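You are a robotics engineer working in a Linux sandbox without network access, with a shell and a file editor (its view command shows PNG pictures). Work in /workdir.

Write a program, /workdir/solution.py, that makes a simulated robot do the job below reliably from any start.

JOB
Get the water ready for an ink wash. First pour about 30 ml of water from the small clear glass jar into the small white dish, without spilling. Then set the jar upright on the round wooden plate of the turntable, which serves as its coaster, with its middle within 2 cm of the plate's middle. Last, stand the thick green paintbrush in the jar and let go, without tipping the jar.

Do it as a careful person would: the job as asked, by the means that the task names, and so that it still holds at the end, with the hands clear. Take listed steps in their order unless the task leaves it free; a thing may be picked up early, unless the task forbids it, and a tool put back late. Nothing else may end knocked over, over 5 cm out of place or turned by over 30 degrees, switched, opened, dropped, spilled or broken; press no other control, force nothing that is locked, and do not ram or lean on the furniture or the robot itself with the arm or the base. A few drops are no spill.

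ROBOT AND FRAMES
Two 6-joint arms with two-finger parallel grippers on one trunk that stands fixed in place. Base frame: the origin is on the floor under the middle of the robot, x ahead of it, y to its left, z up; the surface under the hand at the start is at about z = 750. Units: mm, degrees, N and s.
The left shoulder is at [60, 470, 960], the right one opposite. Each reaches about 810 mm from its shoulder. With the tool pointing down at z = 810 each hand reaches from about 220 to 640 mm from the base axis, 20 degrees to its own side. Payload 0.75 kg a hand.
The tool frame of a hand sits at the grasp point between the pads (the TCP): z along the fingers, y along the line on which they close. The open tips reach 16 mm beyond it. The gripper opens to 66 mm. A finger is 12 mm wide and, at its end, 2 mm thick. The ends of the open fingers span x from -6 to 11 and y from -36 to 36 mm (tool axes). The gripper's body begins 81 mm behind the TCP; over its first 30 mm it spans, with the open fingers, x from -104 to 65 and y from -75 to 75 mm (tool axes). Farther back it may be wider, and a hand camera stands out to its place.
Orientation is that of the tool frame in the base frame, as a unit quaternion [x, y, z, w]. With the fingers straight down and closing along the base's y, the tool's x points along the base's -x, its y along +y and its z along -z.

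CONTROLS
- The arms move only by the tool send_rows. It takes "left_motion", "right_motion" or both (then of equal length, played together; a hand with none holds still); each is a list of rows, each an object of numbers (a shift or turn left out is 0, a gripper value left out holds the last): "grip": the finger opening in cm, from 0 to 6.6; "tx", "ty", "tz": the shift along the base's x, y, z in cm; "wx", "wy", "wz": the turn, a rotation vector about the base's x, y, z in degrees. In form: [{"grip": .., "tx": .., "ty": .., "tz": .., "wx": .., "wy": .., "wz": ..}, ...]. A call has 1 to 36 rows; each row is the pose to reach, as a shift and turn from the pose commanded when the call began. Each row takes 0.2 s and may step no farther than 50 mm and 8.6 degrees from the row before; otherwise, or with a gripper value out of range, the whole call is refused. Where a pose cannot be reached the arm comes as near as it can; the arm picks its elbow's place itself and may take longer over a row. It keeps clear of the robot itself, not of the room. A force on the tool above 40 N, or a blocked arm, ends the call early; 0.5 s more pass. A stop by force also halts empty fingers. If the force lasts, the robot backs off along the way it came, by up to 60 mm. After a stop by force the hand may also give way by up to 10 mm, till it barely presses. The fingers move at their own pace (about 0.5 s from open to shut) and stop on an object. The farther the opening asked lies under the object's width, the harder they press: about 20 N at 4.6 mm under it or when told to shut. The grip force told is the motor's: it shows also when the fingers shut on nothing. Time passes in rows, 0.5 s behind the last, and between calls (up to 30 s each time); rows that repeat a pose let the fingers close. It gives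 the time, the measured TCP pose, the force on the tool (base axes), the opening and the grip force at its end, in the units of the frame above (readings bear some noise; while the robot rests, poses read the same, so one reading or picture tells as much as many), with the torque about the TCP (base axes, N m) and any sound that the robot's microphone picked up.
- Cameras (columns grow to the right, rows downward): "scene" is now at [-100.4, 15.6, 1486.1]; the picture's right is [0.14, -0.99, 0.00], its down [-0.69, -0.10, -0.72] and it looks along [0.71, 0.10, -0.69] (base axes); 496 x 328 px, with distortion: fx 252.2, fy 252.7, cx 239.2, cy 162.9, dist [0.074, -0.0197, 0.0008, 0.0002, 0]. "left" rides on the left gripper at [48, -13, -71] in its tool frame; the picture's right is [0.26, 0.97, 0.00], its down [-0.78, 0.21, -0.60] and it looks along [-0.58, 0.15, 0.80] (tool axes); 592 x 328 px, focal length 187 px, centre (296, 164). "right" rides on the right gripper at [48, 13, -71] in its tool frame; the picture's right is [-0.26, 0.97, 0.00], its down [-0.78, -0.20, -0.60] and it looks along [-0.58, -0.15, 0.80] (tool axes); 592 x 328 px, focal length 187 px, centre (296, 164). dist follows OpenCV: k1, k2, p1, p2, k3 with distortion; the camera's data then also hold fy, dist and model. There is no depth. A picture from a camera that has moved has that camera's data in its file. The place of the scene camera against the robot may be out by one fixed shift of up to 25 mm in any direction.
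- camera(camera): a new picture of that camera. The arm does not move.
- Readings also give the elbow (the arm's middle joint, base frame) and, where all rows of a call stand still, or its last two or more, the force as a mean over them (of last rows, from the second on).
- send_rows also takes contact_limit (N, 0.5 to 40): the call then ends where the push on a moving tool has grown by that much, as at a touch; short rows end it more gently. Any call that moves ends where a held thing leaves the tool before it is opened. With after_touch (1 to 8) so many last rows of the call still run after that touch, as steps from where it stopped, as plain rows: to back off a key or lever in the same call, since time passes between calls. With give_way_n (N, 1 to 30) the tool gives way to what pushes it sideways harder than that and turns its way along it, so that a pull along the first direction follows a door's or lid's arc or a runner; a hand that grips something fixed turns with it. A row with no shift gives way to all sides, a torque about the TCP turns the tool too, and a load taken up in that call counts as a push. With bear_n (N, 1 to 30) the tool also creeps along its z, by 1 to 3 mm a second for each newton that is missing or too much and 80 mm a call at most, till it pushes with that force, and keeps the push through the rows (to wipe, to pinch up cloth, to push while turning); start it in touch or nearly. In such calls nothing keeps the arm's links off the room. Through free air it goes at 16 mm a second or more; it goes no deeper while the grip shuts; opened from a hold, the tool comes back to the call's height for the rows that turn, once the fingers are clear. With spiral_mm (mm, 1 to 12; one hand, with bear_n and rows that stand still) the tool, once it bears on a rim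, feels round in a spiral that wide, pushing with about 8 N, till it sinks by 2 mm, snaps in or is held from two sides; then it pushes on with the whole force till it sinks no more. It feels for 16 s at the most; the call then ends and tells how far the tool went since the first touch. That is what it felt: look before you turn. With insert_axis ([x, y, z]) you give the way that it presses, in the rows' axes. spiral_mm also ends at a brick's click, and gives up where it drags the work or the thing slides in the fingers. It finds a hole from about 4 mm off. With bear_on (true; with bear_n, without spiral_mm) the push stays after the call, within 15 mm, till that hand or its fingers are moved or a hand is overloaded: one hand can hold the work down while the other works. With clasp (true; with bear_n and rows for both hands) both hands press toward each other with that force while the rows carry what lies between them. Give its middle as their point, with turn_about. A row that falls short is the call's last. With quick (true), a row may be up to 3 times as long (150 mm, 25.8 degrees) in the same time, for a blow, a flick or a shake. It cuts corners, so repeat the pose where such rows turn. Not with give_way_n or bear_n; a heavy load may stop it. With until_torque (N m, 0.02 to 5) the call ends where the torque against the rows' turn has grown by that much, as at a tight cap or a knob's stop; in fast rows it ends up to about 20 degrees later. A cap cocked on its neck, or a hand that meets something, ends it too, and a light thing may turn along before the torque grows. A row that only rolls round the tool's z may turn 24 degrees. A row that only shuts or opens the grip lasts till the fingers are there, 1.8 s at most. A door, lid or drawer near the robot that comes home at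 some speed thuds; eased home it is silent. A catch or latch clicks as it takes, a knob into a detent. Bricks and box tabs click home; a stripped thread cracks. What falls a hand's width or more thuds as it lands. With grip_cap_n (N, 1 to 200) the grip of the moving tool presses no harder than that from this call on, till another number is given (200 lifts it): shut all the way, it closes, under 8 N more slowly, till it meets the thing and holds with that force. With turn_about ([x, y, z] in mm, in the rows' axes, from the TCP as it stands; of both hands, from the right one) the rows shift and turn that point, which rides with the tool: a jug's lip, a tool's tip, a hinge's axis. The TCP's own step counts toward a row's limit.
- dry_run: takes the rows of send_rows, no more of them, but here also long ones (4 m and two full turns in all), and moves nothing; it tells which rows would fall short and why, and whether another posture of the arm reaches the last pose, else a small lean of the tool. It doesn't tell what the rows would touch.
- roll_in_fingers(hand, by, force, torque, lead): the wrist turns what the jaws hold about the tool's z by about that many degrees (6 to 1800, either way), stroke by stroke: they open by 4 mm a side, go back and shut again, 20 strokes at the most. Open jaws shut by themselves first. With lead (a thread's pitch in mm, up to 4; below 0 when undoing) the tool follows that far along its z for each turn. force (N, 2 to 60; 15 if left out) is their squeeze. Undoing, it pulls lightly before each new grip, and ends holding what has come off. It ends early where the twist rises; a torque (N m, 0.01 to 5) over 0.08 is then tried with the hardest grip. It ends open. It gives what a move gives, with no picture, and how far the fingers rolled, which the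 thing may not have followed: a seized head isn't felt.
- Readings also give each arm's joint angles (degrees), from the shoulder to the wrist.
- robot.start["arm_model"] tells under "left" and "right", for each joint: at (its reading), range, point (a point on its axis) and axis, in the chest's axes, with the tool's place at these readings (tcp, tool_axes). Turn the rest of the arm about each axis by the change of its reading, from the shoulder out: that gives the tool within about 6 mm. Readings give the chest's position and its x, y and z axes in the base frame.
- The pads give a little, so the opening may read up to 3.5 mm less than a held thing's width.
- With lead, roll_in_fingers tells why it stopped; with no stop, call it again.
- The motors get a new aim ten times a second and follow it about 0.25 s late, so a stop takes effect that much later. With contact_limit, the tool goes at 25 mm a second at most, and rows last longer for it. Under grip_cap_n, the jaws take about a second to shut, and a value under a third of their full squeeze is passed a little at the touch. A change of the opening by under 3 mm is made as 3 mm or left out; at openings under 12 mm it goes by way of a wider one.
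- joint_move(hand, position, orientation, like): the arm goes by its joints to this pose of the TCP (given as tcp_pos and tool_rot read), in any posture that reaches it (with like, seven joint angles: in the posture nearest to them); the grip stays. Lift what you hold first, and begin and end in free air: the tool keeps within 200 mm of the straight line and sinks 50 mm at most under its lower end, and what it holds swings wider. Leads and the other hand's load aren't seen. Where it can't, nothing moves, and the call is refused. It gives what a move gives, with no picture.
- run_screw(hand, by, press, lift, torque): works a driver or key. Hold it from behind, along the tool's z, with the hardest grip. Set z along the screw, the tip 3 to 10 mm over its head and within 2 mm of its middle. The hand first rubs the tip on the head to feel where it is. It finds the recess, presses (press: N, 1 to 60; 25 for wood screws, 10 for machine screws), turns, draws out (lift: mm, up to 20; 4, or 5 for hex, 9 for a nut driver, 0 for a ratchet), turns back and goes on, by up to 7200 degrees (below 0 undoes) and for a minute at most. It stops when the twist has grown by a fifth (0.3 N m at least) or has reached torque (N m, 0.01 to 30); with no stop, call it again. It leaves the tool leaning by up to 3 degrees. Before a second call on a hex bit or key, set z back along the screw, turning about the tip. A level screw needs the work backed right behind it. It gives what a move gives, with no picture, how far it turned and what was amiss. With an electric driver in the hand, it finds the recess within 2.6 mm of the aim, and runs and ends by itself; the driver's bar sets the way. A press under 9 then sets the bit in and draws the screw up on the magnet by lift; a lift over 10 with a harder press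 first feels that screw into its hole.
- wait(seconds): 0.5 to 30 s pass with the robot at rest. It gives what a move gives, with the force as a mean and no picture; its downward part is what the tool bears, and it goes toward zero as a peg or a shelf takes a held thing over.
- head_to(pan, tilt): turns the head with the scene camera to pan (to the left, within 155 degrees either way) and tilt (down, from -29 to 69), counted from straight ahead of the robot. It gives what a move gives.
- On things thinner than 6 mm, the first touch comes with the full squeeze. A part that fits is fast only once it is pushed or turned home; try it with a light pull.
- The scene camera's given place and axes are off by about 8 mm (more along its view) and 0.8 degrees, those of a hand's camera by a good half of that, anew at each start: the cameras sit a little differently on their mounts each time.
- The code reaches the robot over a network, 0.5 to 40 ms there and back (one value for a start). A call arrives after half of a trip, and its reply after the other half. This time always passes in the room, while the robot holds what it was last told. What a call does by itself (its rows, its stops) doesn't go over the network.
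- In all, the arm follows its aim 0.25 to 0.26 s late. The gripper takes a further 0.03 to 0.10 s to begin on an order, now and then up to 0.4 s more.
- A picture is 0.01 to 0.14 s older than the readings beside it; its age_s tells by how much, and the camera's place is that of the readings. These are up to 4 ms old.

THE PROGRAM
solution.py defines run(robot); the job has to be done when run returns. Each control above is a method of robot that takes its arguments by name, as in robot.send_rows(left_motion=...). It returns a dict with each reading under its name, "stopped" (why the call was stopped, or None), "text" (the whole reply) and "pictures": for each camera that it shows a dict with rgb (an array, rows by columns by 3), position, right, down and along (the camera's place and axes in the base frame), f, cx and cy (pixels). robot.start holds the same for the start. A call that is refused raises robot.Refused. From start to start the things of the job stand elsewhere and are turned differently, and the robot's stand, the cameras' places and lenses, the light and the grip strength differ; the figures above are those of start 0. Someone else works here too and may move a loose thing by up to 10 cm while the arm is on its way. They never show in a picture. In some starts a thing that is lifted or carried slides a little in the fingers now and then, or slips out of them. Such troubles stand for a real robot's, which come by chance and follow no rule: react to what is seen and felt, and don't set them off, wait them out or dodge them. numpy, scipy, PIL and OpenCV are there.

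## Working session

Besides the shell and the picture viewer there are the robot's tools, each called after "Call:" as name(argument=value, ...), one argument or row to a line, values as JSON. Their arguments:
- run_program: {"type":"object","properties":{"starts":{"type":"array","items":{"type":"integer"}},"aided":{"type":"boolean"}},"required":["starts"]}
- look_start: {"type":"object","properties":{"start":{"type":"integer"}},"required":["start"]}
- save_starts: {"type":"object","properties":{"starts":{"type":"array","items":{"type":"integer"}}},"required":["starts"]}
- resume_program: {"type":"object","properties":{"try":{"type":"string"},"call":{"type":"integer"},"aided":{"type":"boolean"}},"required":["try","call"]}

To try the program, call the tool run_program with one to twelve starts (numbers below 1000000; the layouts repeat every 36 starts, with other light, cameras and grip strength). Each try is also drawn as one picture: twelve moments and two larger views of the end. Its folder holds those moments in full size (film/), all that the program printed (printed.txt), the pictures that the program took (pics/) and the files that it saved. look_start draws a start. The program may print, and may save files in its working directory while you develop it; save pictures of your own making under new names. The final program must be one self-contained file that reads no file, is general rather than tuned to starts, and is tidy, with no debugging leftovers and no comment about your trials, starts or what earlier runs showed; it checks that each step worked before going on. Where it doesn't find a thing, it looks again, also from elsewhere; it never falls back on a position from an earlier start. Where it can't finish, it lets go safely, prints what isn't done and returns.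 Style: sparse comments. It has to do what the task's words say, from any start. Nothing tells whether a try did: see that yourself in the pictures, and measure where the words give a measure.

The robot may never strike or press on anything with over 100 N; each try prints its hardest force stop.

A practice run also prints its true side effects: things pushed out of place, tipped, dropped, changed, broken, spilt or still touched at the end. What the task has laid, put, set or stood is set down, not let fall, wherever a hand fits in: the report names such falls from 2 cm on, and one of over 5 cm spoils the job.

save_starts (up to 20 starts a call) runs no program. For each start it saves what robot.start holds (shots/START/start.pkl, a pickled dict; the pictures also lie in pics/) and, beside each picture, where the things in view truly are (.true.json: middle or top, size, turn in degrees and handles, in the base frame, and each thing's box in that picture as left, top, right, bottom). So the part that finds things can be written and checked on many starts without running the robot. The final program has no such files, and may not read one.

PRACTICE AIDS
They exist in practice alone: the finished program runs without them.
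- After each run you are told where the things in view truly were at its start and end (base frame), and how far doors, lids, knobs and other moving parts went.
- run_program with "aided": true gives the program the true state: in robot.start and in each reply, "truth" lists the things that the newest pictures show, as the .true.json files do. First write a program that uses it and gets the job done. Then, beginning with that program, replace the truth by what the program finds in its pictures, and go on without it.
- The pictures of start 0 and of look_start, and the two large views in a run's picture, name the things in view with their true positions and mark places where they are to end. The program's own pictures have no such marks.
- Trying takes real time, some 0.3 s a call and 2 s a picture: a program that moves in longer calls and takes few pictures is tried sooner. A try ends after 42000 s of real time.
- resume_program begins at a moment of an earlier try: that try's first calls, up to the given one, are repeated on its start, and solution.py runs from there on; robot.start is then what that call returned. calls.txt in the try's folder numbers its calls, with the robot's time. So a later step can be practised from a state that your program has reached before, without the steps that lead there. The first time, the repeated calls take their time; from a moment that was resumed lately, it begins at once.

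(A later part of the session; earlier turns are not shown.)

```bash
cd /workdir && cat p/e_job.py
```

```text
PLATE_TOP = TABLE + PLATE.height
# Points on the jar's outside, from the middle of its rim, with z along its axis.
JAR_SKIN = np.concatenate([circles(-depth * UP, UP, 31 if depth < 12 else 35, 24) for depth in np.linspace(0, 87, 30)])
MOUTH, ML_PER_MM = 28.3, 3.57
WANTED, ENOUGH = 30, 25
# A short, brisk dip keeps the water from running down the glass. It has to pass the level that is to remain.
DIP, OVERSHOOT = (0.3, 0.45, 0.6, 0.72, 0.83, 0.92, 1, 1, 0.4), 4.55
AHEAD, GAP = -15, 2
PINCH_LEAN, PINCH_FLARE, PINCH_DEPTH = 25, 15, 18
BRUSH_GRIP, BRUSH_SLANT = 125, 9
POURING, PLACING, STANDING = "pouring the water", "setting the jar on the plate", "standing the brush in the jar"


class Lost(Exception):
    """A thing is no longer where it was seen or held."""


def lattice(*ranges):
    """All sums of multiples of these vectors, each given with its greatest multiple."""
    counts = np.meshgrid(*(np.arange(-most, most + 1) for _, most in ranges))
    return sum(count.reshape(-1, 1) * step for count, (step, _) in zip(counts, ranges))


def square(step, most):
    return lattice(*((step * axis, most) for axis in np.eye(3)[:2]))


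def cube(step, most):
    return lattice(*((step * axis, most) for axis in np.eye(3)))


def apart(a, b):
    return norm(flat(a - b))


def solve(matrix, values):
    return np.linalg.lstsq(matrix, values, rcond=None)[0]


def brim_tilt(depth):
    """The tilt at which water that stands `depth` below the jar's rim comes to its lip."""
    return np.degrees(np.arctan2(depth, MOUTH))


# How the jar sits in a hand: the middle of its rim and its axis in tool axes, the fingers' opening, how well it showed.
Hold = namedtuple("Hold", "arm rim axis width seen")


class Job:
    def __init__(self, robot):
        readings = dict(robot.start)
        self.robot = robot
        self.left, self.right = Arm(robot, "left", readings), Arm(robot, "right", readings)
        self.done = set()
        self.places = {}
        self.dish_doubt = 0
        self.hold = None
        self.brush_rest = None
        self.brush_lifted = False
        self.first_depth = None
        self.tip_axis = None
        self.dips = 0

    # Looking

    def park(self, arm):
        p, spot = arm.pose()[0], vec(300, 400 * arm.side, 1060)
        if p[2] < 960:
            arm.move(vec(*p[:2], 970))
        arm.move(spot, leaning(arm.outward(spot), 15), 66)

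    def ground(self, point):
        return PLATE_TOP if PLATE in self.places and apart(point, self.places[PLATE]) < PLATE.radius else TABLE

    def see(self, view, kind, near=None, within=None, least=0.62):
        """The best sight of the thing, or None. A fainter one will do where the thing is expected."""
        def merit(sight):
            return sight.seen + 0.12 * (near is not None and apart(sight.centre, near) < 30)

        sights = kind.find(view, near, within)
        if kind is JAR:
            # The edges of the dish can pass for the jar's rim.
            dish = self.see(view, DISH, least=0.88)
            sights = [s for s in sights + kind.find(view, near, within, PLATE_TOP)
                      if not dish or norm(np.cross(unit(s.centre - view.eye), dish.centre - view.eye)) > 32]
        sight = max((s for s in sights if merit(s) > least), key=merit, default=None)
        say('see', kind.name, view.arm.name, sight and (sight.centre, swing(UP, sight.normal)[:2], round(sight.seen, 2))) #dbg
        return sight

    def note(self, arm, kind, sight):
        self.places[kind] = arm.level(sight, (self.ground(sight.centre) if kind is JAR else TABLE) + kind.height)
        return self.places[kind]

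    def search(self, arm, kind, distance=200):
        """Look where the thing was, then all over the work area, and confirm it from close by."""
        sweep = [vec(x, y * arm.side, 800) for x, y in
                 ((430, 230), (530, 90), (370, 60), (470, -80), (570, 280), (330, 330), (640, 120), (470, 420))]
        last = [self.places[kind]] if kind in self.places else []
        for (far, yaw), spot in product(((300, 0), (240, -30)), last + sweep):
            arm.move(*arm.viewpoint(spot, far, yaw=yaw * arm.side), 66)
            view = View(arm)
            for other in (JAR, DISH, PLATE):
                glimpse = other is not kind and other not in self.places and self.see(view, other)
                if glimpse:
                    self.places[other] = glimpse.centre
            sight = self.see(view, kind, self.places.get(kind))
            if sight:
                arm.move(*arm.viewpoint(sight.centre, distance))
                view = View(arm)
                sight = self.see(view, kind, sight.centre, 130, 0.7)
            if sight:
                self.note(arm, kind, sight)
                return view, sight
        raise Failed(f"the {kind.name} is not to be seen")

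    # Moving with care

    def go(self, arm, p, R, **options):
        """Move with a load. A stop is tried once more, unless the fingers are empty."""
        for _ in range(2):
            if arm.settle(p, R, **options) and arm.width() > 1.5:
                return
            if arm.width() < 1.5:
                break
        raise Lost

    def touch_down(self, arm, p, R, give):
        """Lower the tool to p and on, till the soft arm stays `give` mm behind its command."""
        self.go(arm, p + 11 * UP, R, within=2.5, step=6, spin=2)
        behind = 0
        while behind < give:
            aim = arm.pose()[0] - 4 * UP
            if aim[2] < p[2] - 25:
                raise Lost
            if not arm.move(aim, step=2):
                break
            behind = max(0, behind + arm.pose()[0][2] - aim[2] - 0.5)
        say('down', arm.pose()[0] - p, behind) #dbg

    def release(self, arm, opening=28):
        self.hold = self.brush_rest = None
        arm.move(grip=opening, hold=2)
        p, R = arm.pose()
        arm.move(p - 70 * R[:, 2], step=10)

    # The jar

    def facing(self, arm, spot):
        """Which way a hand points at the jar. The right one is turned, lest a slipping jar swing off the table."""
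        return turn(-30 * (arm is self.right) * UP) @ arm.outward(spot)

    def pinch_pose(self, arm, rim):
        """The jar is wider than the hand, so its wall is pinched, along the slope from neck to shoulder."""
        out = self.facing(arm, rim)
        wall, flare = rim - JAR.radius * arm.side * np.cross(UP, out), turn(-arm.side * PINCH_FLARE * out)
        for lean in range(PINCH_LEAN, 56, 3):
            R = flare @ leaning(out, lean)
            tips = wall + PINCH_DEPTH * flare @ (out * sin(lean) / cos(lean) / 2 - UP)
            p = tips - R @ vec(3.5, 0, 16)
            if arm.reaches(p, R) and arm.reaches(p - 100 * R[:, 2], R):
                return p, R
        raise Failed("the jar is out of reach")

    def approach_jar(self, arm):
        """Bring the fingers to just above the jar. Gives the water's depths below the rim, as gauged on the way."""
        rim, depths = self.places[JAR], []
        for back in (100, 70, 45):
            for _ in range(4):
                p, R = self.pinch_pose(arm, rim)
                arm.move(p - back * R[:, 2], R, 28, step=20)
                view = View(arm)
                sight = self.see(view, JAR, rim, 120)
                if not sight:
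                    break
                water = JAR.gauge(view, sight)
                say('water', water.depth, water.wet, swing(sight.normal, water.normal)) #dbg
                if water.wet > 0.5:
                    sight = water
                    depths.append(water.depth)
                before, rim = rim, self.note(arm, JAR, sight)
                if norm(rim - before) < back / 4:
                    break
            else:
                raise Lost
            if not sight and back < 100:
                raise Lost
        return depths

    def take_jar(self, arm):
        rim = self.places[JAR]
        for most in (16, 13, 8):
            p, R = self.pinch_pose(arm, rim)
            arm.move(p, R, step=8)
            sight = JAR.follow(View(arm), rim, UP, cube(1.1, 6), tilt=4)
            rim = sight.centre
            miss = self.pinch_pose(arm, rim)[0] - arm.pose()[0]
            say('in', sight.seen, miss, swing(UP, sight.normal), arm.lift[2], arm.offsets) #dbg
            if sight.seen < 0.45 or norm(miss) > most:
                raise Lost
            if abs(miss @ R[:, 1]) < 4 and norm(flat(miss)) < 5 and -2 < miss[2] < 4.5:
                break
        p, R = arm.pose()
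        self.hold = Hold(arm, (rim - p) @ R, UP @ R, 0, 1)
        arm.move(grip=0, hold=4)
        self.watch_jar()
        self.go(arm, arm.pose()[0] + 14 * UP, None, within=6, step=5)
        self.watch_jar()
        self.check_grip(-1)

    def rim(self):
        p, R = self.hold.arm.pose()
        return p + R @ self.hold.rim

    def tilt(self):
        return norm(swing(UP, self.hold.arm.pose()[1] @ self.hold.axis))

    def watch_jar(self):
        """Measure anew how the jar sits in the fingers."""
        arm = self.hold.arm
        if arm.width() < 1.5:
            raise Lost
        view, (p, R) = View(arm), arm.pose()
        rim, axis, inward = self.rim(), R @ self.hold.axis, R[:, 1]
        sight = JAR.fit(view, rim, axis, axis, pinched=True)
        if sight.seen < 0.85 * self.hold.seen or abs(arm.width() - self.hold.width) > 0.25:
            out = np.cross(inward, axis)
            turns = lattice((4 * inward, 4), (3.5 * out, 4)) + 7 * arm.side * self.facing(arm, rim)
            shifts = lattice((1.7 * axis, 8), (2.2 * out, 3), (1.5 * inward, 1)) - 8 * axis
            slid = JAR.follow(view, rim, axis, shifts, p, turns, tilt=8, pinched=True)
            sight = slid if slid.seen > sight.seen + 0.05 else sight
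        seen, water = sight.seen, JAR.gauge(view, sight, np.arange(33, 52, 0.5), pinched=True)
        if water.wet > 0.45 and sight.normal[2] > cos(36):
            sight = water
        say('held', seen, (sight.centre - p) @ R, 'axis', sight.normal @ R * 57.3, 'tilt', norm(swing(UP, sight.normal)), 'w', arm.width(), 'wet', water.wet, water.depth, 'true', [SPY.truth.get('water jar', {}).get(k) for k in ('centre', 'tilt')]) #dbg
        self.hold = self.hold._replace(width=arm.width())
        if seen < 0.2:
            raise Lost
        self.hold = Hold(arm, (sight.centre - p) @ R, sight.normal @ R, arm.width(), seen)
        return view

    def check_grip(self, most):
        """The jar has to be taken anew once its rim has slid to `most` mm beyond the TCP."""
        if abs(self.hold.arm.width() - self.hold.width) > 0.15:
            self.watch_jar()
        if self.hold.rim[2] > most:
            say('slid too far') #dbg
            raise Lost

    def jar_pose(self, point, out, tilt=0.0, lip=False):
        """Tool pose that has the middle of the rim, or the lip, at this point; and the jar's skin then."""
        arm, rim, axis = self.hold[:3]
        jar = turn(-arm.side * tilt * out) @ axes(UP, out)
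        R = jar @ axes(axis, np.cross(vec(0, 1, 0), axis)).T
        centre = point - lip * JAR.radius * arm.side * jar[:, 1]
        return centre - R @ rim, R, centre + JAR_SKIN @ jar.T

    def upright_pose(self, spot, height):
        return self.jar_pose(vec(*spot[:2], height), self.facing(self.hold.arm, spot))[:2]

    def rise_needed(self, skin, margin):
        """How far the jar has to go up to clear table, dish and plate."""
        ground = np.full(len(skin), TABLE)
        for kind in (DISH, PLATE):
            over = np.linalg.norm((skin - self.places[kind])[:, :2], axis=1) < kind.radius + margin
            ground[over] = np.maximum(ground[over], TABLE + kind.height + 1)
        return np.max(ground - skin[:, 2])

    def carry(self, goal, most):
        """Take the jar upright to above the goal, no higher than the things on the way ask."""
        start = self.rim()
        height = 16 + max(self.rise_needed(flat(spot) + JAR_SKIN, 15) for spot in np.linspace(start, goal, 30))
        if apart(start, goal) > 30:
            height = max(height, TABLE + DISH.height + 10 + JAR.height)
        for spot in np.linspace(start, goal, int(apart(start, goal) / 120) + 2)[int(height < start[2] + 3):]:
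            self.go(self.hold.arm, *self.upright_pose(spot, height), within=8, step=15, spin=3)
            self.check_grip(most)

    def set_down(self, goal):
        arm = self.hold.arm
        self.touch_down(arm, *self.upright_pose(goal, self.ground(goal) + JAR.height), 4.5)
        self.places[JAR] = self.rim()
        say('put', [SPY.truth.get('water jar', {}).get(k) for k in ('centre', 'tilt')]) #dbg
        self.release(arm)

    def put_aside(self, near, most):
        """Set the jar down next to `near`, well clear of the dish and of the plate's edge."""
        plate = self.places[PLATE]
        spots = [spot for spot in near + square(6, 40)
                 if apart(spot, self.places[DISH]) > 104 + self.dish_doubt and not 55 < apart(spot, plate) < 165
                 and abs(spot[0] - plate[0]) < 112 and 340 < apart(spot, self.hold.arm.shoulder) < 660]
        goal = min(spots, key=lambda spot: apart(spot, near), default=near)
        self.carry(goal, most)
        self.set_down(goal)

    # Pouring

    def choose_tip_axis(self):
        """The jar tips about the arm's line to the dish, turned till the jar's bottom misses the plate."""
        dish = self.places[DISH]
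        for yaw in range(0, 17, 2):
            self.tip_axis = turn(-yaw * UP) @ self.left.outward(dish)
            if apart(dish - 100 * np.cross(UP, self.tip_axis), self.places[PLATE]) > PLATE.radius + 45:
                break
        say('yaw', yaw) #dbg

    def pour_pose(self, tilt, ahead, gap, margin=1):
        """The jar's lip is `ahead` of the dish's middle, and the jar `gap` above what it would touch."""
        p, R, skin = self.jar_pose(self.places[DISH] + ahead * np.cross(UP, self.tip_axis), self.tip_axis, tilt, True)
        return p + UP * (self.rise_needed(skin, margin) + gap), R

    def tilting(self, first, last):
        tilts = np.linspace(first, last, int(abs(last - first) / 2.5) + 2)
        aheads, gaps = np.interp(tilts, (0, 28, 44), (-75, 0, AHEAD)), np.interp(tilts, (0, 28, 46), (30, 18, 8))
        return [self.pour_pose(tilt, ahead, gap, 12) for tilt, ahead, gap in zip(tilts, aheads, gaps)]

    def watch_dish(self, reach):
        """Measure jar and dish in one picture. False if the dish does not show near its place."""
        arm, dish = self.left, self.places[DISH]
        sight = DISH.follow(self.watch_jar(), dish, UP, cube(2, reach // 2), tilt=0.02)
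        say('dish', sight.seen, sight.centre - dish) #dbg
        if sight.seen > 0.4:
            self.places[DISH] = arm.level_height(sight.centre, TABLE + DISH.height)
        SPY.truth and say('  tilt', self.tilt(), SPY.truth['water jar']['tilt'], 'jar-dish error', self.rim() - 43 * arm.pose()[1] @ self.hold.axis - self.places[DISH] + 12.5 * UP - (vec(*SPY.truth['water jar']['centre']) - SPY.truth['mixing dish']['centre'])) #dbg
        self.check_grip(1)
        return sight.seen > 0.4

    def expect_dish(self):
        if not self.watch_dish(20):
            self.dish_doubt = 80
            raise Lost

    def dip(self, depth, amount):
        """Pour this amount from the jar, whose water stands `depth` below its rim."""
        arm, dish = self.left, self.places[DISH]
        brim, peak = brim_tilt(depth), brim_tilt(depth + amount / ML_PER_MM) + OVERSHOOT
        self.choose_tip_axis()
        self.carry(dish - 105 * np.cross(UP, self.tip_axis), 1)
        self.expect_dish()
        try:
            arm.follow(self.tilting(0, 28))
            self.expect_dish()
            arm.follow(self.tilting(28, brim - 10))
            self.watch_dish(6)
            self.go(arm, *self.pour_pose(brim - 6, AHEAD, GAP), step=4, spin=1.5)
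            self.check_grip(1)
            say('ready', self.tilt(), SPY.truth.get('water jar', {}).get('tilt'), 'brim', brim, 'peak', peak, 'depth', depth, 'amount', amount) #dbg
            self.dips += 1
            tilts = [brim - 2] + [brim + part * (peak - brim) for part in DIP] + [brim - 4]
            if arm.follow([self.pour_pose(tilt, AHEAD, GAP) for tilt in tilts] + self.tilting(brim - 10, 35)):
                self.watch_jar()
        finally:
            if arm.width() > 1.5:
                arm.follow(self.tilting(min(self.tilt(), brim - 10), 0))

    def gauge_dish(self):
        """How much water the dish holds, or None if no water's edge shows in it."""
        for distance in (200, 170, 230):
            water = DISH.gauge(*self.search(self.left, DISH, distance))
            self.dish_doubt = 0
            if not self.dips:
                return 0
            say('GAUGE', water.wet, water.depth, DISH.volume(water.depth)) #dbg
            if water.wet > 0.75 and 4 < water.depth < 21:
                return DISH.volume(water.depth)
        return None

    def meeting_place(self):
        """A place beside the plate that both hands reach, as far in from the table's edge as may be."""
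        spots = [self.places[PLATE] + 168 * vec(-cos(angle), sin(angle), 0) for angle in range(89, 52, -2)]
        return next((spot for spot in spots
                     if apart(spot, self.right.shoulder) < 630 and apart(spot, self.places[DISH]) > 130), spots[-1])

    def pour(self):
        arm = self.left
        self.park(self.right)
        if PLATE not in self.places or not self.dips:
            self.search(arm, PLATE, 300)
        while True:
            poured = self.gauge_dish()
            if poured is not None and poured >= ENOUGH:
                break
            if self.dips > 3:
                raise Failed("too little water has gone into the dish")
            self.search(arm, JAR)
            depths = self.approach_jar(arm)
            if not depths:
                raise Lost
            depth = np.median(depths)
            if not self.dips:
                self.first_depth = depth
            if poured is None:
                poured = (depth - self.first_depth) * ML_PER_MM
                if poured >= ENOUGH:
                    break
            self.take_jar(arm)
            self.dip(depth, WANTED - poured)
            self.put_aside(self.meeting_place(), 6)
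        print(f"The dish holds about {poured:.0f} ml.")
        self.park(arm)

    # The jar on the plate

    def jar_offset(self):
        """How far the jar stands from the plate's middle, as one picture shows them both."""
        arm = self.right
        for distance in (300, 340, 320):
            arm.move(*arm.viewpoint(self.places[PLATE] + 30 * UP, distance), 66)
            view = View(arm)
            plate, jar = self.see(view, PLATE, self.places[PLATE], 120), self.see(view, JAR, self.places[PLATE], 120)
            if plate and jar:
                offset = flat(turn(swing(plate.normal, UP)) @ (jar.centre - plate.centre))
                self.note(arm, PLATE, plate)
                say('offset', offset, SPY.truth and vec(*SPY.truth['water jar']['centre']) - SPY.truth['turntable plate']['centre']) #dbg
                return offset
        raise Lost

    def place_jar(self):
        arm = self.right
        self.search(arm, JAR)
        self.search(arm, PLATE, 300)
        for _ in range(5):
            if self.ground(self.places[JAR]) > TABLE and norm(self.jar_offset()) < 13:
                return
            self.approach_jar(arm)
            self.take_jar(arm)
            self.carry(self.places[PLATE], 6)
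            plate = PLATE.follow(self.watch_jar(), self.places[PLATE], UP, square(2, 12), tilt=0.02)
            say('plate', plate.seen, plate.centre - self.places[PLATE], SPY.truth and self.rim() - plate.centre - vec(*SPY.truth['water jar']['centre']) + SPY.truth['turntable plate']['centre']) #dbg
            shows = plate.seen > 0.3 and abs(plate.centre[2] - PLATE_TOP) < 6
            self.set_down(plate.centre if shows else self.places[PLATE])
        raise Failed("the jar is off the plate's middle")

    # The brush

    def see_brush(self, near, within):
        brush = lying_brush(View(self.right), flat(near) + (self.ground(near) + 7) * UP, within)
        say('brush', brush and (brush.tip + 95 * brush.along, brush.along * 57.3), SPY.truth.get('ink brush', {}).get('centre')) #dbg
        return brush

    def search_brush(self):
        arm, plate = self.right, self.places[PLATE]
        for x, y in ((0, -150), (-100, -150), (80, -180), (0, -270), (-110, -270), (-150, 0), (-60, 160), (110, -20)):
            spot = vec(plate[0] + x, plate[1] + y, TABLE)
            arm.move(*arm.viewpoint(spot, 330), 66)
            brush = self.see_brush(spot, 280)
            if brush:
                return brush
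        raise Failed("the brush is not to be seen")

    def approach_brush(self):
        arm, brush = self.right, self.search_brush()
        for height in (140, 85):
            for _ in range(3):
                before = brush.tip + BRUSH_GRIP * brush.along
                arm.move(before + height * UP - (30 + 0.3 * height) * brush.along, axes(-UP, -brush.along), 44)
                seen = self.see_brush(before, 200)
                brush = seen or brush
                if norm(brush.tip + BRUSH_GRIP * brush.along - before) < 20:
                    break
        return brush

    def pinch_brush(self, brush, place):
        """Shut the fingers on the lying brush, `place` mm from its tip."""
        arm, grip, across = self.right, brush.tip + place * brush.along, np.cross(UP, brush.along)
        # The hand leans away from the plate, with the fingertips down at the table.
        R = axes(sin(6) * across * np.sign(across @ (self.places[PLATE] - grip)) - cos(6) * UP, -brush.along)
        p = flat(grip) + (self.ground(grip) + 1.5) * UP - R @ vec(3.5, 0, 16.5)
        arm.move(vec(*p[:2], arm.pose()[0][2]), R, 27)
        for _ in range(3):
            arm.settle(p - 24 * R[:, 2], R, step=15)
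            seen = brush_near(View(arm), brush, across)
            if not seen:
                raise Lost
            miss = (seen.tip + seen.along * ((grip - seen.tip) @ seen.along) - grip) @ across
            say('aside', miss, seen.along * 57.3, arm.pose()[0] + 24 * R[:, 2] - p) #dbg
            if abs(miss) > 15:
                raise Lost
            grip, p = grip + miss * across, p + miss * across
            if abs(miss) < 3:
                break
        self.touch_down(arm, p, R, 3)
        self.brush_rest = p, R
        if not arm.move(grip=0, hold=4):
            arm.move(grip=0, hold=4)

    def take_brush(self):
        def room(place):
            return apart(brush.tip + place * brush.along, plate) - PLATE.radius

        arm, plate, brush = self.right, self.places[PLATE], self.approach_brush()
        if -15 < room(BRUSH_GRIP) < 28:
            # With no room for a finger beside the plate, the brush is first drawn away by one end.
            self.pinch_brush(brush, max((42, 172), key=room))
            p, R = self.brush_rest
            self.brush_rest = p + 45 * unit(flat(brush.tip + BRUSH_GRIP * brush.along - plate)), R
            self.lay_brush_back()
            self.release(arm)
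            brush = self.approach_brush()
        self.pinch_brush(brush, BRUSH_GRIP)
        self.go(arm, arm.pose()[0] + 30 * UP, None, within=8, step=8)
        say('width', arm.width()) #dbg
        if not 4 < arm.width() < 14:
            raise Lost

    def brush_pose(self, tip, out):
        """Tool pose that holds the brush nearly upright, its top leaning toward `out`, with its tip there."""
        R = axes(out * cos(BRUSH_SLANT) - UP * sin(BRUSH_SLANT), -UP)
        return tip - R @ vec(3.5 + BRUSH_GRIP, 0, 10), R

    def lay_brush_back(self):
        arm, (p, R) = self.right, self.brush_rest
        if arm.pose()[0][2] > p[2] + 60:
            self.go(arm, vec(*arm.pose()[0][:2], self.places[JAR][2] + BRUSH_GRIP + 45), None, within=10, step=16)
            self.go(arm, vec(*p[:2], arm.pose()[0][2]), None, within=10, step=16)
            self.go(arm, p + 130 * UP, R, within=10, step=16, spin=5)
        self.touch_down(arm, p, R, 3)

    def watch_mouth(self):
        """The left hand's pictures of the jar's mouth from several sides, each with the middle of the mouth."""
        eye, jar = self.left, self.places[JAR]
        for yaw, distance, lean in ((15, 240, 40), (-30, 240, 40), (-5, 215, 35), (-40, 220, 40), (25, 220, 35)):
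            eye.move(*eye.viewpoint(jar + 30 * UP, distance, lean, yaw), 66)
            view = View(eye)
            sight = self.see(view, JAR, jar, 120)
            if sight and apart(sight.centre, jar) < 50:
                yield view, sight.centre

    def hanging_brush(self, along):
        """The held brush, with its tip counted from the middle of the mouth, from two lines of sight."""
        normals, offsets, heights = [], [], []
        for view, mouth in self.watch_mouth():
            brush = brush_near(view, Brush(mouth + 25 * along, along), unit(np.cross(along, mouth - view.eye)))
            if not brush:
                continue
            ferrule = brush.tip + FERRULE_END * brush.along
            sight_line = unit(ferrule - view.eye)
            normals.append(unit(np.cross(sight_line, brush.along)))
            heights.append(np.cross(sight_line, normals[-1]))
            offsets.append((normals[-1] @ (ferrule - mouth), heights[-1] @ (ferrule - mouth)))
            say('  line', brush.tip - mouth, swing(along, brush.along)) #dbg
            if norm(np.cross(normals[0], normals[-1])) > sin(20):
                ferrule = solve(np.r_[normals, 0.3 * np.array(heights)], np.ravel(offsets * vec(1, 0.3), "F"))
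                along = unit(solve(np.r_[normals, 0.1 * np.eye(3)], np.r_[np.zeros(len(normals)), along]))
                return Brush(ferrule - FERRULE_END * along, along)
        self.done.discard(PLACING)
        raise Lost

    def brush_in_jar(self):
        stands = any(brush_stands(view, mouth) for view, mouth in self.watch_mouth())
        say('end', stands, [SPY.truth.get('ink brush', {}).get(k) for k in ('centre', 'tilt', 'foot_top_z')]) #dbg
        self.park(self.left)
        return stands

    def place_brush(self):
        if self.brush_lifted and self.brush_in_jar():
            return
        arm, jar = self.right, self.places[JAR]
        # Turned aside from the forearm's line, where the wrist would lock.
        out = turn(35 * UP) @ arm.outward(jar)
        along = UP * cos(BRUSH_SLANT) + out * sin(BRUSH_SLANT)
        self.take_brush()
        self.brush_lifted = True
        p, R = arm.pose()
        if R[:, 0] @ out > 0:
            # Taken the other way round, it is first turned back above the jar's height.
            self.go(arm, vec(*p[:2], jar[2] + 40), None, within=10, step=16)
            self.go(arm, arm.pose()[0], leaning(arm.outward(p), 0), within=10)
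        self.go(arm, *self.brush_pose(vec(*arm.pose()[0][:2], jar[2] + 35), out), within=10, step=16, spin=5)
        self.go(arm, *self.brush_pose(jar + 35 * along, out), within=4, step=16, spin=4)
        for _ in range(4):
            brush = self.hanging_brush(along)
            miss = 15 * brush.along - brush.tip
            say('hang', brush.tip, brush.along * 57.3, 'miss', miss, [SPY.truth.get('ink brush', {}).get(k) for k in ('centre', 'tilt', 'foot_top_z')], SPY.truth.get('water jar', {}).get('centre'), jar) #dbg
            if brush.along[2] < cos(25):
                raise Lost
            self.go(arm, arm.pose()[0] + miss, None, step=8)
            if norm(miss) < 10:
                break
        else:
            raise Lost
        self.go(arm, arm.pose()[0] - (15 + JAR.height - 3) * brush.along, None, within=5, step=8)
        View(self.left); say('low', [SPY.truth.get('ink brush', {}).get(k) for k in ('centre', 'tilt', 'foot_top_z')]) #dbg
        self.release(arm, 40)
        self.park(arm)
        if not self.brush_in_jar():
            raise Lost

    # When something has slipped or was moved

    def free_hands(self):
        """Set down what is still held, and take both hands up."""
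        if self.hold:
            if self.hold.arm.width() > 1.5:
                self.put_aside(self.rim(), np.inf)
            else:
                self.places[JAR] = self.rim()
                self.release(self.hold.arm)
        if self.brush_rest:
            self.park(self.left)
            if self.right.width() > 1.5:
                self.lay_brush_back()
            self.release(self.right)
        for arm in (self.left, self.right):
            p = arm.pose()[0]
            if p[2] < 930:
                arm.move(vec(*p[:2], 940), step=15)

    def attempt(self, work, tries):
        for _ in range(tries):
            try:
                self.free_hands()
                return work()
            except (Lost, self.robot.Refused):
                say('RECOVER', _tb.format_exc().split('\n')[-4:-2], [f.name for f in _tb.extract_tb(__import__('sys').exc_info()[2])]); print('recover', SPY.n, [f.name for f in _tb.extract_tb(__import__('sys').exc_info()[2])][2:]) #dbg
                continue
        raise Failed("things kept slipping or moving")

    def work(self):
        for name, step in ((POURING, self.pour), (PLACING, self.place_jar), (STANDING, self.place_brush)):
            if name not in self.done:
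                step()
                self.done.add(name)
        if norm(self.jar_offset()) > 20:
            self.done.discard(PLACING)
            raise Failed("the jar has been pushed off the plate's middle")
        self.park(self.right)

    def withdraw(self):
        self.park(self.right)
        self.park(self.left)
```

```bash
cd /workdir && cat p/a_arm.py p/b_view.py
```

```text
"""Pour water from the jar into the dish, set the jar on the turntable, stand the brush in it.

Lengths are in mm, angles in degrees, volumes in ml.
"""
from collections import namedtuple
from itertools import product

import cv2
import numpy as np
from scipy.optimize import least_squares
from scipy.spatial.transform import Rotation

UP = np.array([0.0, 0.0, 1.0])
TABLE = 750.0


class Failed(Exception):
    pass


def vec(*values):
    return np.array(values, float)


def norm(v):
    return float(np.linalg.norm(v))


def unit(v):
    return np.asarray(v, float) / norm(v)


def flat(v):
    return vec(v[0], v[1], 0)


def sin(angle):
    return np.sin(np.radians(angle))


def cos(angle):
    return np.cos(np.radians(angle))


def turn(rotvec):
    return Rotation.from_rotvec(np.radians(rotvec)).as_matrix()


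def rotvec(matrix):
    return np.degrees(Rotation.from_matrix(matrix).as_rotvec())


def swing(a, b):
    """Rotation vector of the shortest turn from direction a to direction b."""
    axis = np.cross(a, b)
    return axis / (norm(axis) + 1e-12) * np.degrees(np.arctan2(norm(axis), a @ b))


def axes(z, x):
    z = unit(z)
    x = unit(x - z * (x @ z))
    return np.stack([x, np.cross(z, x), z], 1)


def leaning(out, lean):
    """Tool axes for fingers that point down and, by `lean`, toward `out`."""
    return axes(out * sin(lean) - UP * cos(lean), -out)


class Arm:
    JOINTS = [0, 1, 3, 4, 5, 6]
    # How far friction holds each joint behind its command.
    LAG = vec(0.15, 1.25, 0.6, 0.25, 0.25, 0.25)

    def __init__(self, robot, name, readings):
        self.robot, self.name, self.readings = robot, name, readings
        self.side = 1 if name == "left" else -1
        model, chest = robot.start["arm_model"][name], vec(*robot.start["chest position"])
        self.zero, self.limits, points, spins = (
            np.array(model[key], float)[self.JOINTS] for key in ("at", "range", "point", "axis"))
        self.points = points + chest
        self.spins = spins / np.linalg.norm(spins, axis=1)[:, None]
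        self.tool = model["tcp"] + chest, turn(rotvec(np.transpose(model["tool_axes"])))
        self.shoulder = chest + vec(60, 470 * self.side, 0)
        self.heading = np.zeros(6)
        self.mounts = []
        # What the camera has shown of the readings' errors: in each joint, and in height besides.
        self.offsets, self.doubt, self.lift = np.zeros(6), np.diag(vec(0, 1, 1, 3, 2, 2) ** 2), np.zeros(3)

    def read(self, key):
        return np.array(self.readings[f"{self.name}_{key}"], float)

    def joints(self):
        return self.read("joint angles")[self.JOINTS] + self.offsets

    def pose(self):
        (p0, R0, _, _), (p, R, _, _) = self.forward(self.joints() - self.offsets), self.forward(self.joints())
        tool = Rotation.from_quat(self.read("tool_rot")).as_matrix()
        return self.read("tcp_pos") + p - p0 + self.lift, R @ R0.T @ tool

    def level(self, sight, top):
        """Learn from this sight of a level circle at height `top`. Gives its centre."""
        before, (_, _, points, spins) = self.pose(), self.forward(self.joints())
        effect = np.c_[spins[:, :2], np.radians(np.cross(spins, sight.centre - points)[:, 2])].T
        miss = np.r_[swing(sight.normal, UP)[:2], top - (sight.centre - self.lift)[2]]
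        gain = self.doubt @ effect.T @ np.linalg.inv(effect @ self.doubt @ effect.T + np.diag(vec(0.7, 0.7, 4) ** 2))
        self.offsets = self.offsets + gain @ miss
        self.doubt = self.doubt - gain @ effect @ self.doubt + np.diag(vec(0, 0.05, 0.05, 0.1, 0.1, 0.1) ** 2)
        p, R = self.pose()
        return self.level_height(p + R @ before[1].T @ (sight.centre - before[0]), top)

    def level_height(self, centre, top):
        self.lift = self.lift + UP * (top - centre[2])
        return vec(*centre[:2], top)

    def width(self):
        return float(self.read("gripper_width"))

    def forward(self, joints):
        R, t, points, spins = np.eye(3), np.zeros(3), [], []
        for point, spin, step in zip(self.points, self.spins, turn(self.spins * (joints - self.zero)[:, None])):
            points.append(R @ point + t)
            spins.append(R @ spin)
            R, t = R @ step, t + R @ (point - step @ point)
        return R @ self.tool[0] + t, R @ self.tool[1], np.array(points), np.array(spins)

    def inverse(self, p, R, joints=None):
        joints, p = self.joints() if joints is None else joints, p - self.lift
        for _ in range(80):
            at, S, points, spins = self.forward(joints)
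            miss = np.r_[p - at, 200 * np.radians(rotvec(R @ S.T))]
            if norm(miss) < 0.05:
                break
            J = np.r_[np.cross(spins, at - points).T, 200 * spins.T]
            step = np.degrees(J.T @ np.linalg.solve(J @ J.T + 25 * np.eye(6), miss))
            joints = np.clip(joints + step * min(1, 15 / np.abs(step).max()), *self.limits.T)
        return joints

    def reaches(self, p, R):
        return norm(p - 200 * R[:, 2] - self.shoulder) < 568

    def follow(self, poses, grip=None):
        """Play the poses, one a row, with each joint led by its lag. True if nothing stopped it."""
        joints = rest = self.inverse(*self.pose())
        p0, R0 = self.forward(joints - self.offsets + self.heading * self.LAG)[:2]
        rows = [np.zeros(6)]
        for p, R in poses:
            joints = self.inverse(p, R, joints)
            moves = np.abs(joints - rest) > 0.08
            self.heading = np.where(moves, np.sign(joints - rest), self.heading)
            rest = np.where(moves, joints, rest)
            p, R = self.forward(joints - self.offsets + self.heading * self.LAG)[:2]
            row = np.r_[p - p0, rotvec(R @ R0.T)]
            size = max(norm(row[:3] - rows[-1][:3]) / 48, norm(rotvec(turn(row[3:]) @ turn(-rows[-1][3:]))) / 8.3)
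            rows += list(np.linspace(rows[-1], row, int(size) + 2)[1:])
        motion = [dict(zip(("tx", "ty", "tz", "wx", "wy", "wz"), map(float, row / vec(10, 10, 10, 1, 1, 1))))
                  for row in rows[1:]]
        if grip is not None:
            motion[0]["grip"] = grip / 10
        reply = self.robot.send_rows(**{f"{self.name}_motion": motion})
        self.readings.update(reply)
        if reply["stopped"]:
            self.heading = np.zeros(6)
        return not reply["stopped"]

    def move(self, p=None, R=None, grip=None, step=35, spin=6, hold=0):
        """Go along a straight line, by `step` mm and `spin` degrees a row, and stay for `hold` rows."""
        p0, R0 = self.pose()
        p, R = p0 if p is None else p, R0 if R is None else R
        twist = rotvec(R @ R0.T)
        count = int(max(norm(p - p0) / step, norm(twist) / spin)) + 1
        parts = np.r_[np.arange(1, count + 1) / count, np.ones(hold)]
        poses = [(p0 + part * (p - p0), turn(part * twist) @ R0) for part in parts]
        return all(self.follow(poses[i:i + 24], grip) for i in range(0, len(poses), 24))

    def settle(self, p, R, within=2.0, **options):
        """Move, and make up for what the soft joints have missed."""
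        for _ in range(3):
            if not self.move(p, R, **options):
                return False
            if norm(self.pose()[0] - p) < within:
                break
        return True

    def outward(self, point):
        return unit(flat(point - self.shoulder))

    def viewpoint(self, point, distance, lean=15, yaw=0):
        """A pose that shows the point in the part of the picture which the fingers leave free."""
        for lean in range(lean, 76, 5):
            R = turn(yaw * UP) @ leaning(self.outward(point), lean)
            p = point - R @ (vec(48, -13 * self.side, -71) + distance * unit([-0.22, 0.05 * self.side, 1]))
            if self.reaches(p, R):
                break
        return p, R

    def picture(self):
        return self.robot.camera(camera=self.name)["pictures"][self.name]["rgb"]


FOCUS, CENTRE = 187.3, vec(295.5, 163.5)
# A finger's two tip corners, a point on each of its long edges and its bulging root,
# in tool axes, with y counted from its inner face.
FINGER = np.array([[8.3, 0.6, 16.8], [-1.3, 0, 15.2], [17.5, 21.7, -30], [-21, 5.4, -40],
                   [25, 32, -46], [14, 32, -52], [20, 24, -69], [34, 9, -60], [-23, 11, -107]])


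def sample(image, pixels):
    places = pixels.reshape(-1, 2).astype(np.float32)
    padded = np.resize(places, (len(places) // 1024 + 1, 1024, 2))
    values = cv2.remap(image, padded, None, cv2.INTER_LINEAR, borderMode=cv2.BORDER_REPLICATE)
    return values.reshape(-1, *image.shape[2:])[:len(places)].reshape(pixels.shape[:-1] + image.shape[2:])


def peaks(scores, steps):
    """Place and height of the best score in each row."""
    best = np.clip(scores.argmax(-1), 1, len(steps) - 2)
    a, b, c = (np.take_along_axis(scores, best[..., None] + i, -1)[..., 0] for i in (-1, 0, 1))
    return steps[best] + np.clip((a - c) / 2 / np.minimum(a - 2 * b + c, -1e-9), -1, 1) * (steps[1] - steps[0]), b


def fingers(width):
    finger = FINGER + vec(0, width / 2, 0)
    return finger, finger * vec(1, -1, 1)


class View:
    """A hand camera's picture. Its places are those that the arm's readings give them from this pose."""

    def __init__(self, arm):
        self.arm = arm
        self.rgb = arm.picture().astype(np.float32)
        self.grey = np.log(self.rgb.mean(2) + 15)
        self.blue = np.log(self.rgb[..., 2] + 15)
        self.red = np.log(self.rgb[..., 0] + 15)
        self.tint = self.blue - self.red
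        self.tcp, self.tool = arm.pose()
        if arm.width() > 27 and len(arm.mounts) < 7:
            arm.mounts.append(self.find_mount())
        self.place(np.median(arm.mounts, 0))

    def place(self, mount):
        side = self.arm.side
        camera = axes(vec(-0.5765, 0.1535 * side, 0.8025), vec(0.2565 * side, 0.9665, 0))
        self.eye = self.tcp + self.tool @ (vec(48, -13 * side, -71) + mount[:3])
        self.axes = self.tool @ turn(mount[3:]) @ camera
        self.free = np.ones(self.grey.shape, np.float32)
        for finger in fingers(self.arm.width()):
            outline = np.int32(self.pixels(self.tcp + finger @ self.tool.T).round())
            for part in (outline[:4], outline[2:]):
                cv2.fillConvexPoly(self.free, cv2.convexHull(part), 0)
        self.free = cv2.erode(self.free, np.ones((7, 7)), borderValue=0)

    def pixels(self, points):
        local = (points - self.eye) @ self.axes
        return FOCUS * local[..., :2] / np.maximum(local[..., 2:], 1) + CENTRE

    def shows(self, points):
        """Which points are in the picture and not behind a finger."""
        pixels, local = self.pixels(points), (points - self.tcp) @ self.tool
        in_front = (local[..., 0] > 12) & (np.linalg.norm(local, axis=-1) < 70)
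        return in_front & (np.abs(pixels - CENTRE) < CENTRE).all(-1) | (sample(self.free, pixels) > 0.5)

    def across(self, points, along, outward):
        """Pixels of points on a line, and the line's normals there."""
        pixels = self.pixels(points)
        normals = (self.pixels(points + 0.1 * along) - pixels)[..., ::-1] * vec(1, -1)
        normals *= np.sign(np.sum(normals * (self.pixels(points + 0.1 * outward) - pixels), -1, keepdims=True))
        return pixels, normals / (np.linalg.norm(normals, axis=-1, keepdims=True) + 1e-12)

    def find_mount(self):
        """How the camera sits on the hand, from the outline of the open fingers."""
        edges = [(f[i] + part * (f[j] - f[i]), f[j] - f[i], f[i] + f[j] - 2 * f[:4].mean(0))
                 for f in fingers(self.arm.width())
                 for i, j, parts in ((0, 1, (0.25, 0.75, 5)), (0, 2, (0.063, 0.47, 14)), (1, 3, (0.06, 0.6, 14)))
                 for part in np.linspace(*parts)]
        points, along, outward = np.transpose(edges, (1, 0, 2)) @ self.tool.T
        points = points + self.tcp
        self.place(np.zeros(6))
        normals = self.across(points, along, outward)[1]
        centre = self.eye

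        def drawn(mount):
            moved = (points - centre - self.tool @ mount[:3]) @ self.tool @ turn(mount[3:]) @ self.tool.T
            return self.pixels(centre + moved)

        shifts = np.mgrid[-16:17, -12:13, -15:16:3].reshape(3, -1).T
        pixels = self.pixels(points - (shifts @ self.tool.T)[:, None])
        contrast = sample(self.grey, pixels + 2 * normals) - sample(self.grey, pixels - 2 * normals)
        mount = np.r_[shifts[np.clip(contrast, -0.5, 0.5).mean(1).argmax()], 0, 0, 0].astype(float)
        for reach in (4, 2.5):
            steps = np.arange(-reach, reach + 0.1, 0.5)
            pixels = drawn(mount)[:, None] + steps[:, None] * normals[:, None]
            outside, inside = (sample(self.rgb.mean(2), pixels + way * normals[:, None]) for way in (1, -1))
            offsets, strength = peaks(outside - inside, steps)
            found = drawn(mount) + offsets[:, None] * normals
            mount = least_squares(lambda m: np.r_[np.sum((drawn(m) - found) * normals, 1)[strength > 8], 1.5 * m[3:]],
                                  mount, loss="soft_l1", f_scale=0.4).x
        return mount
```

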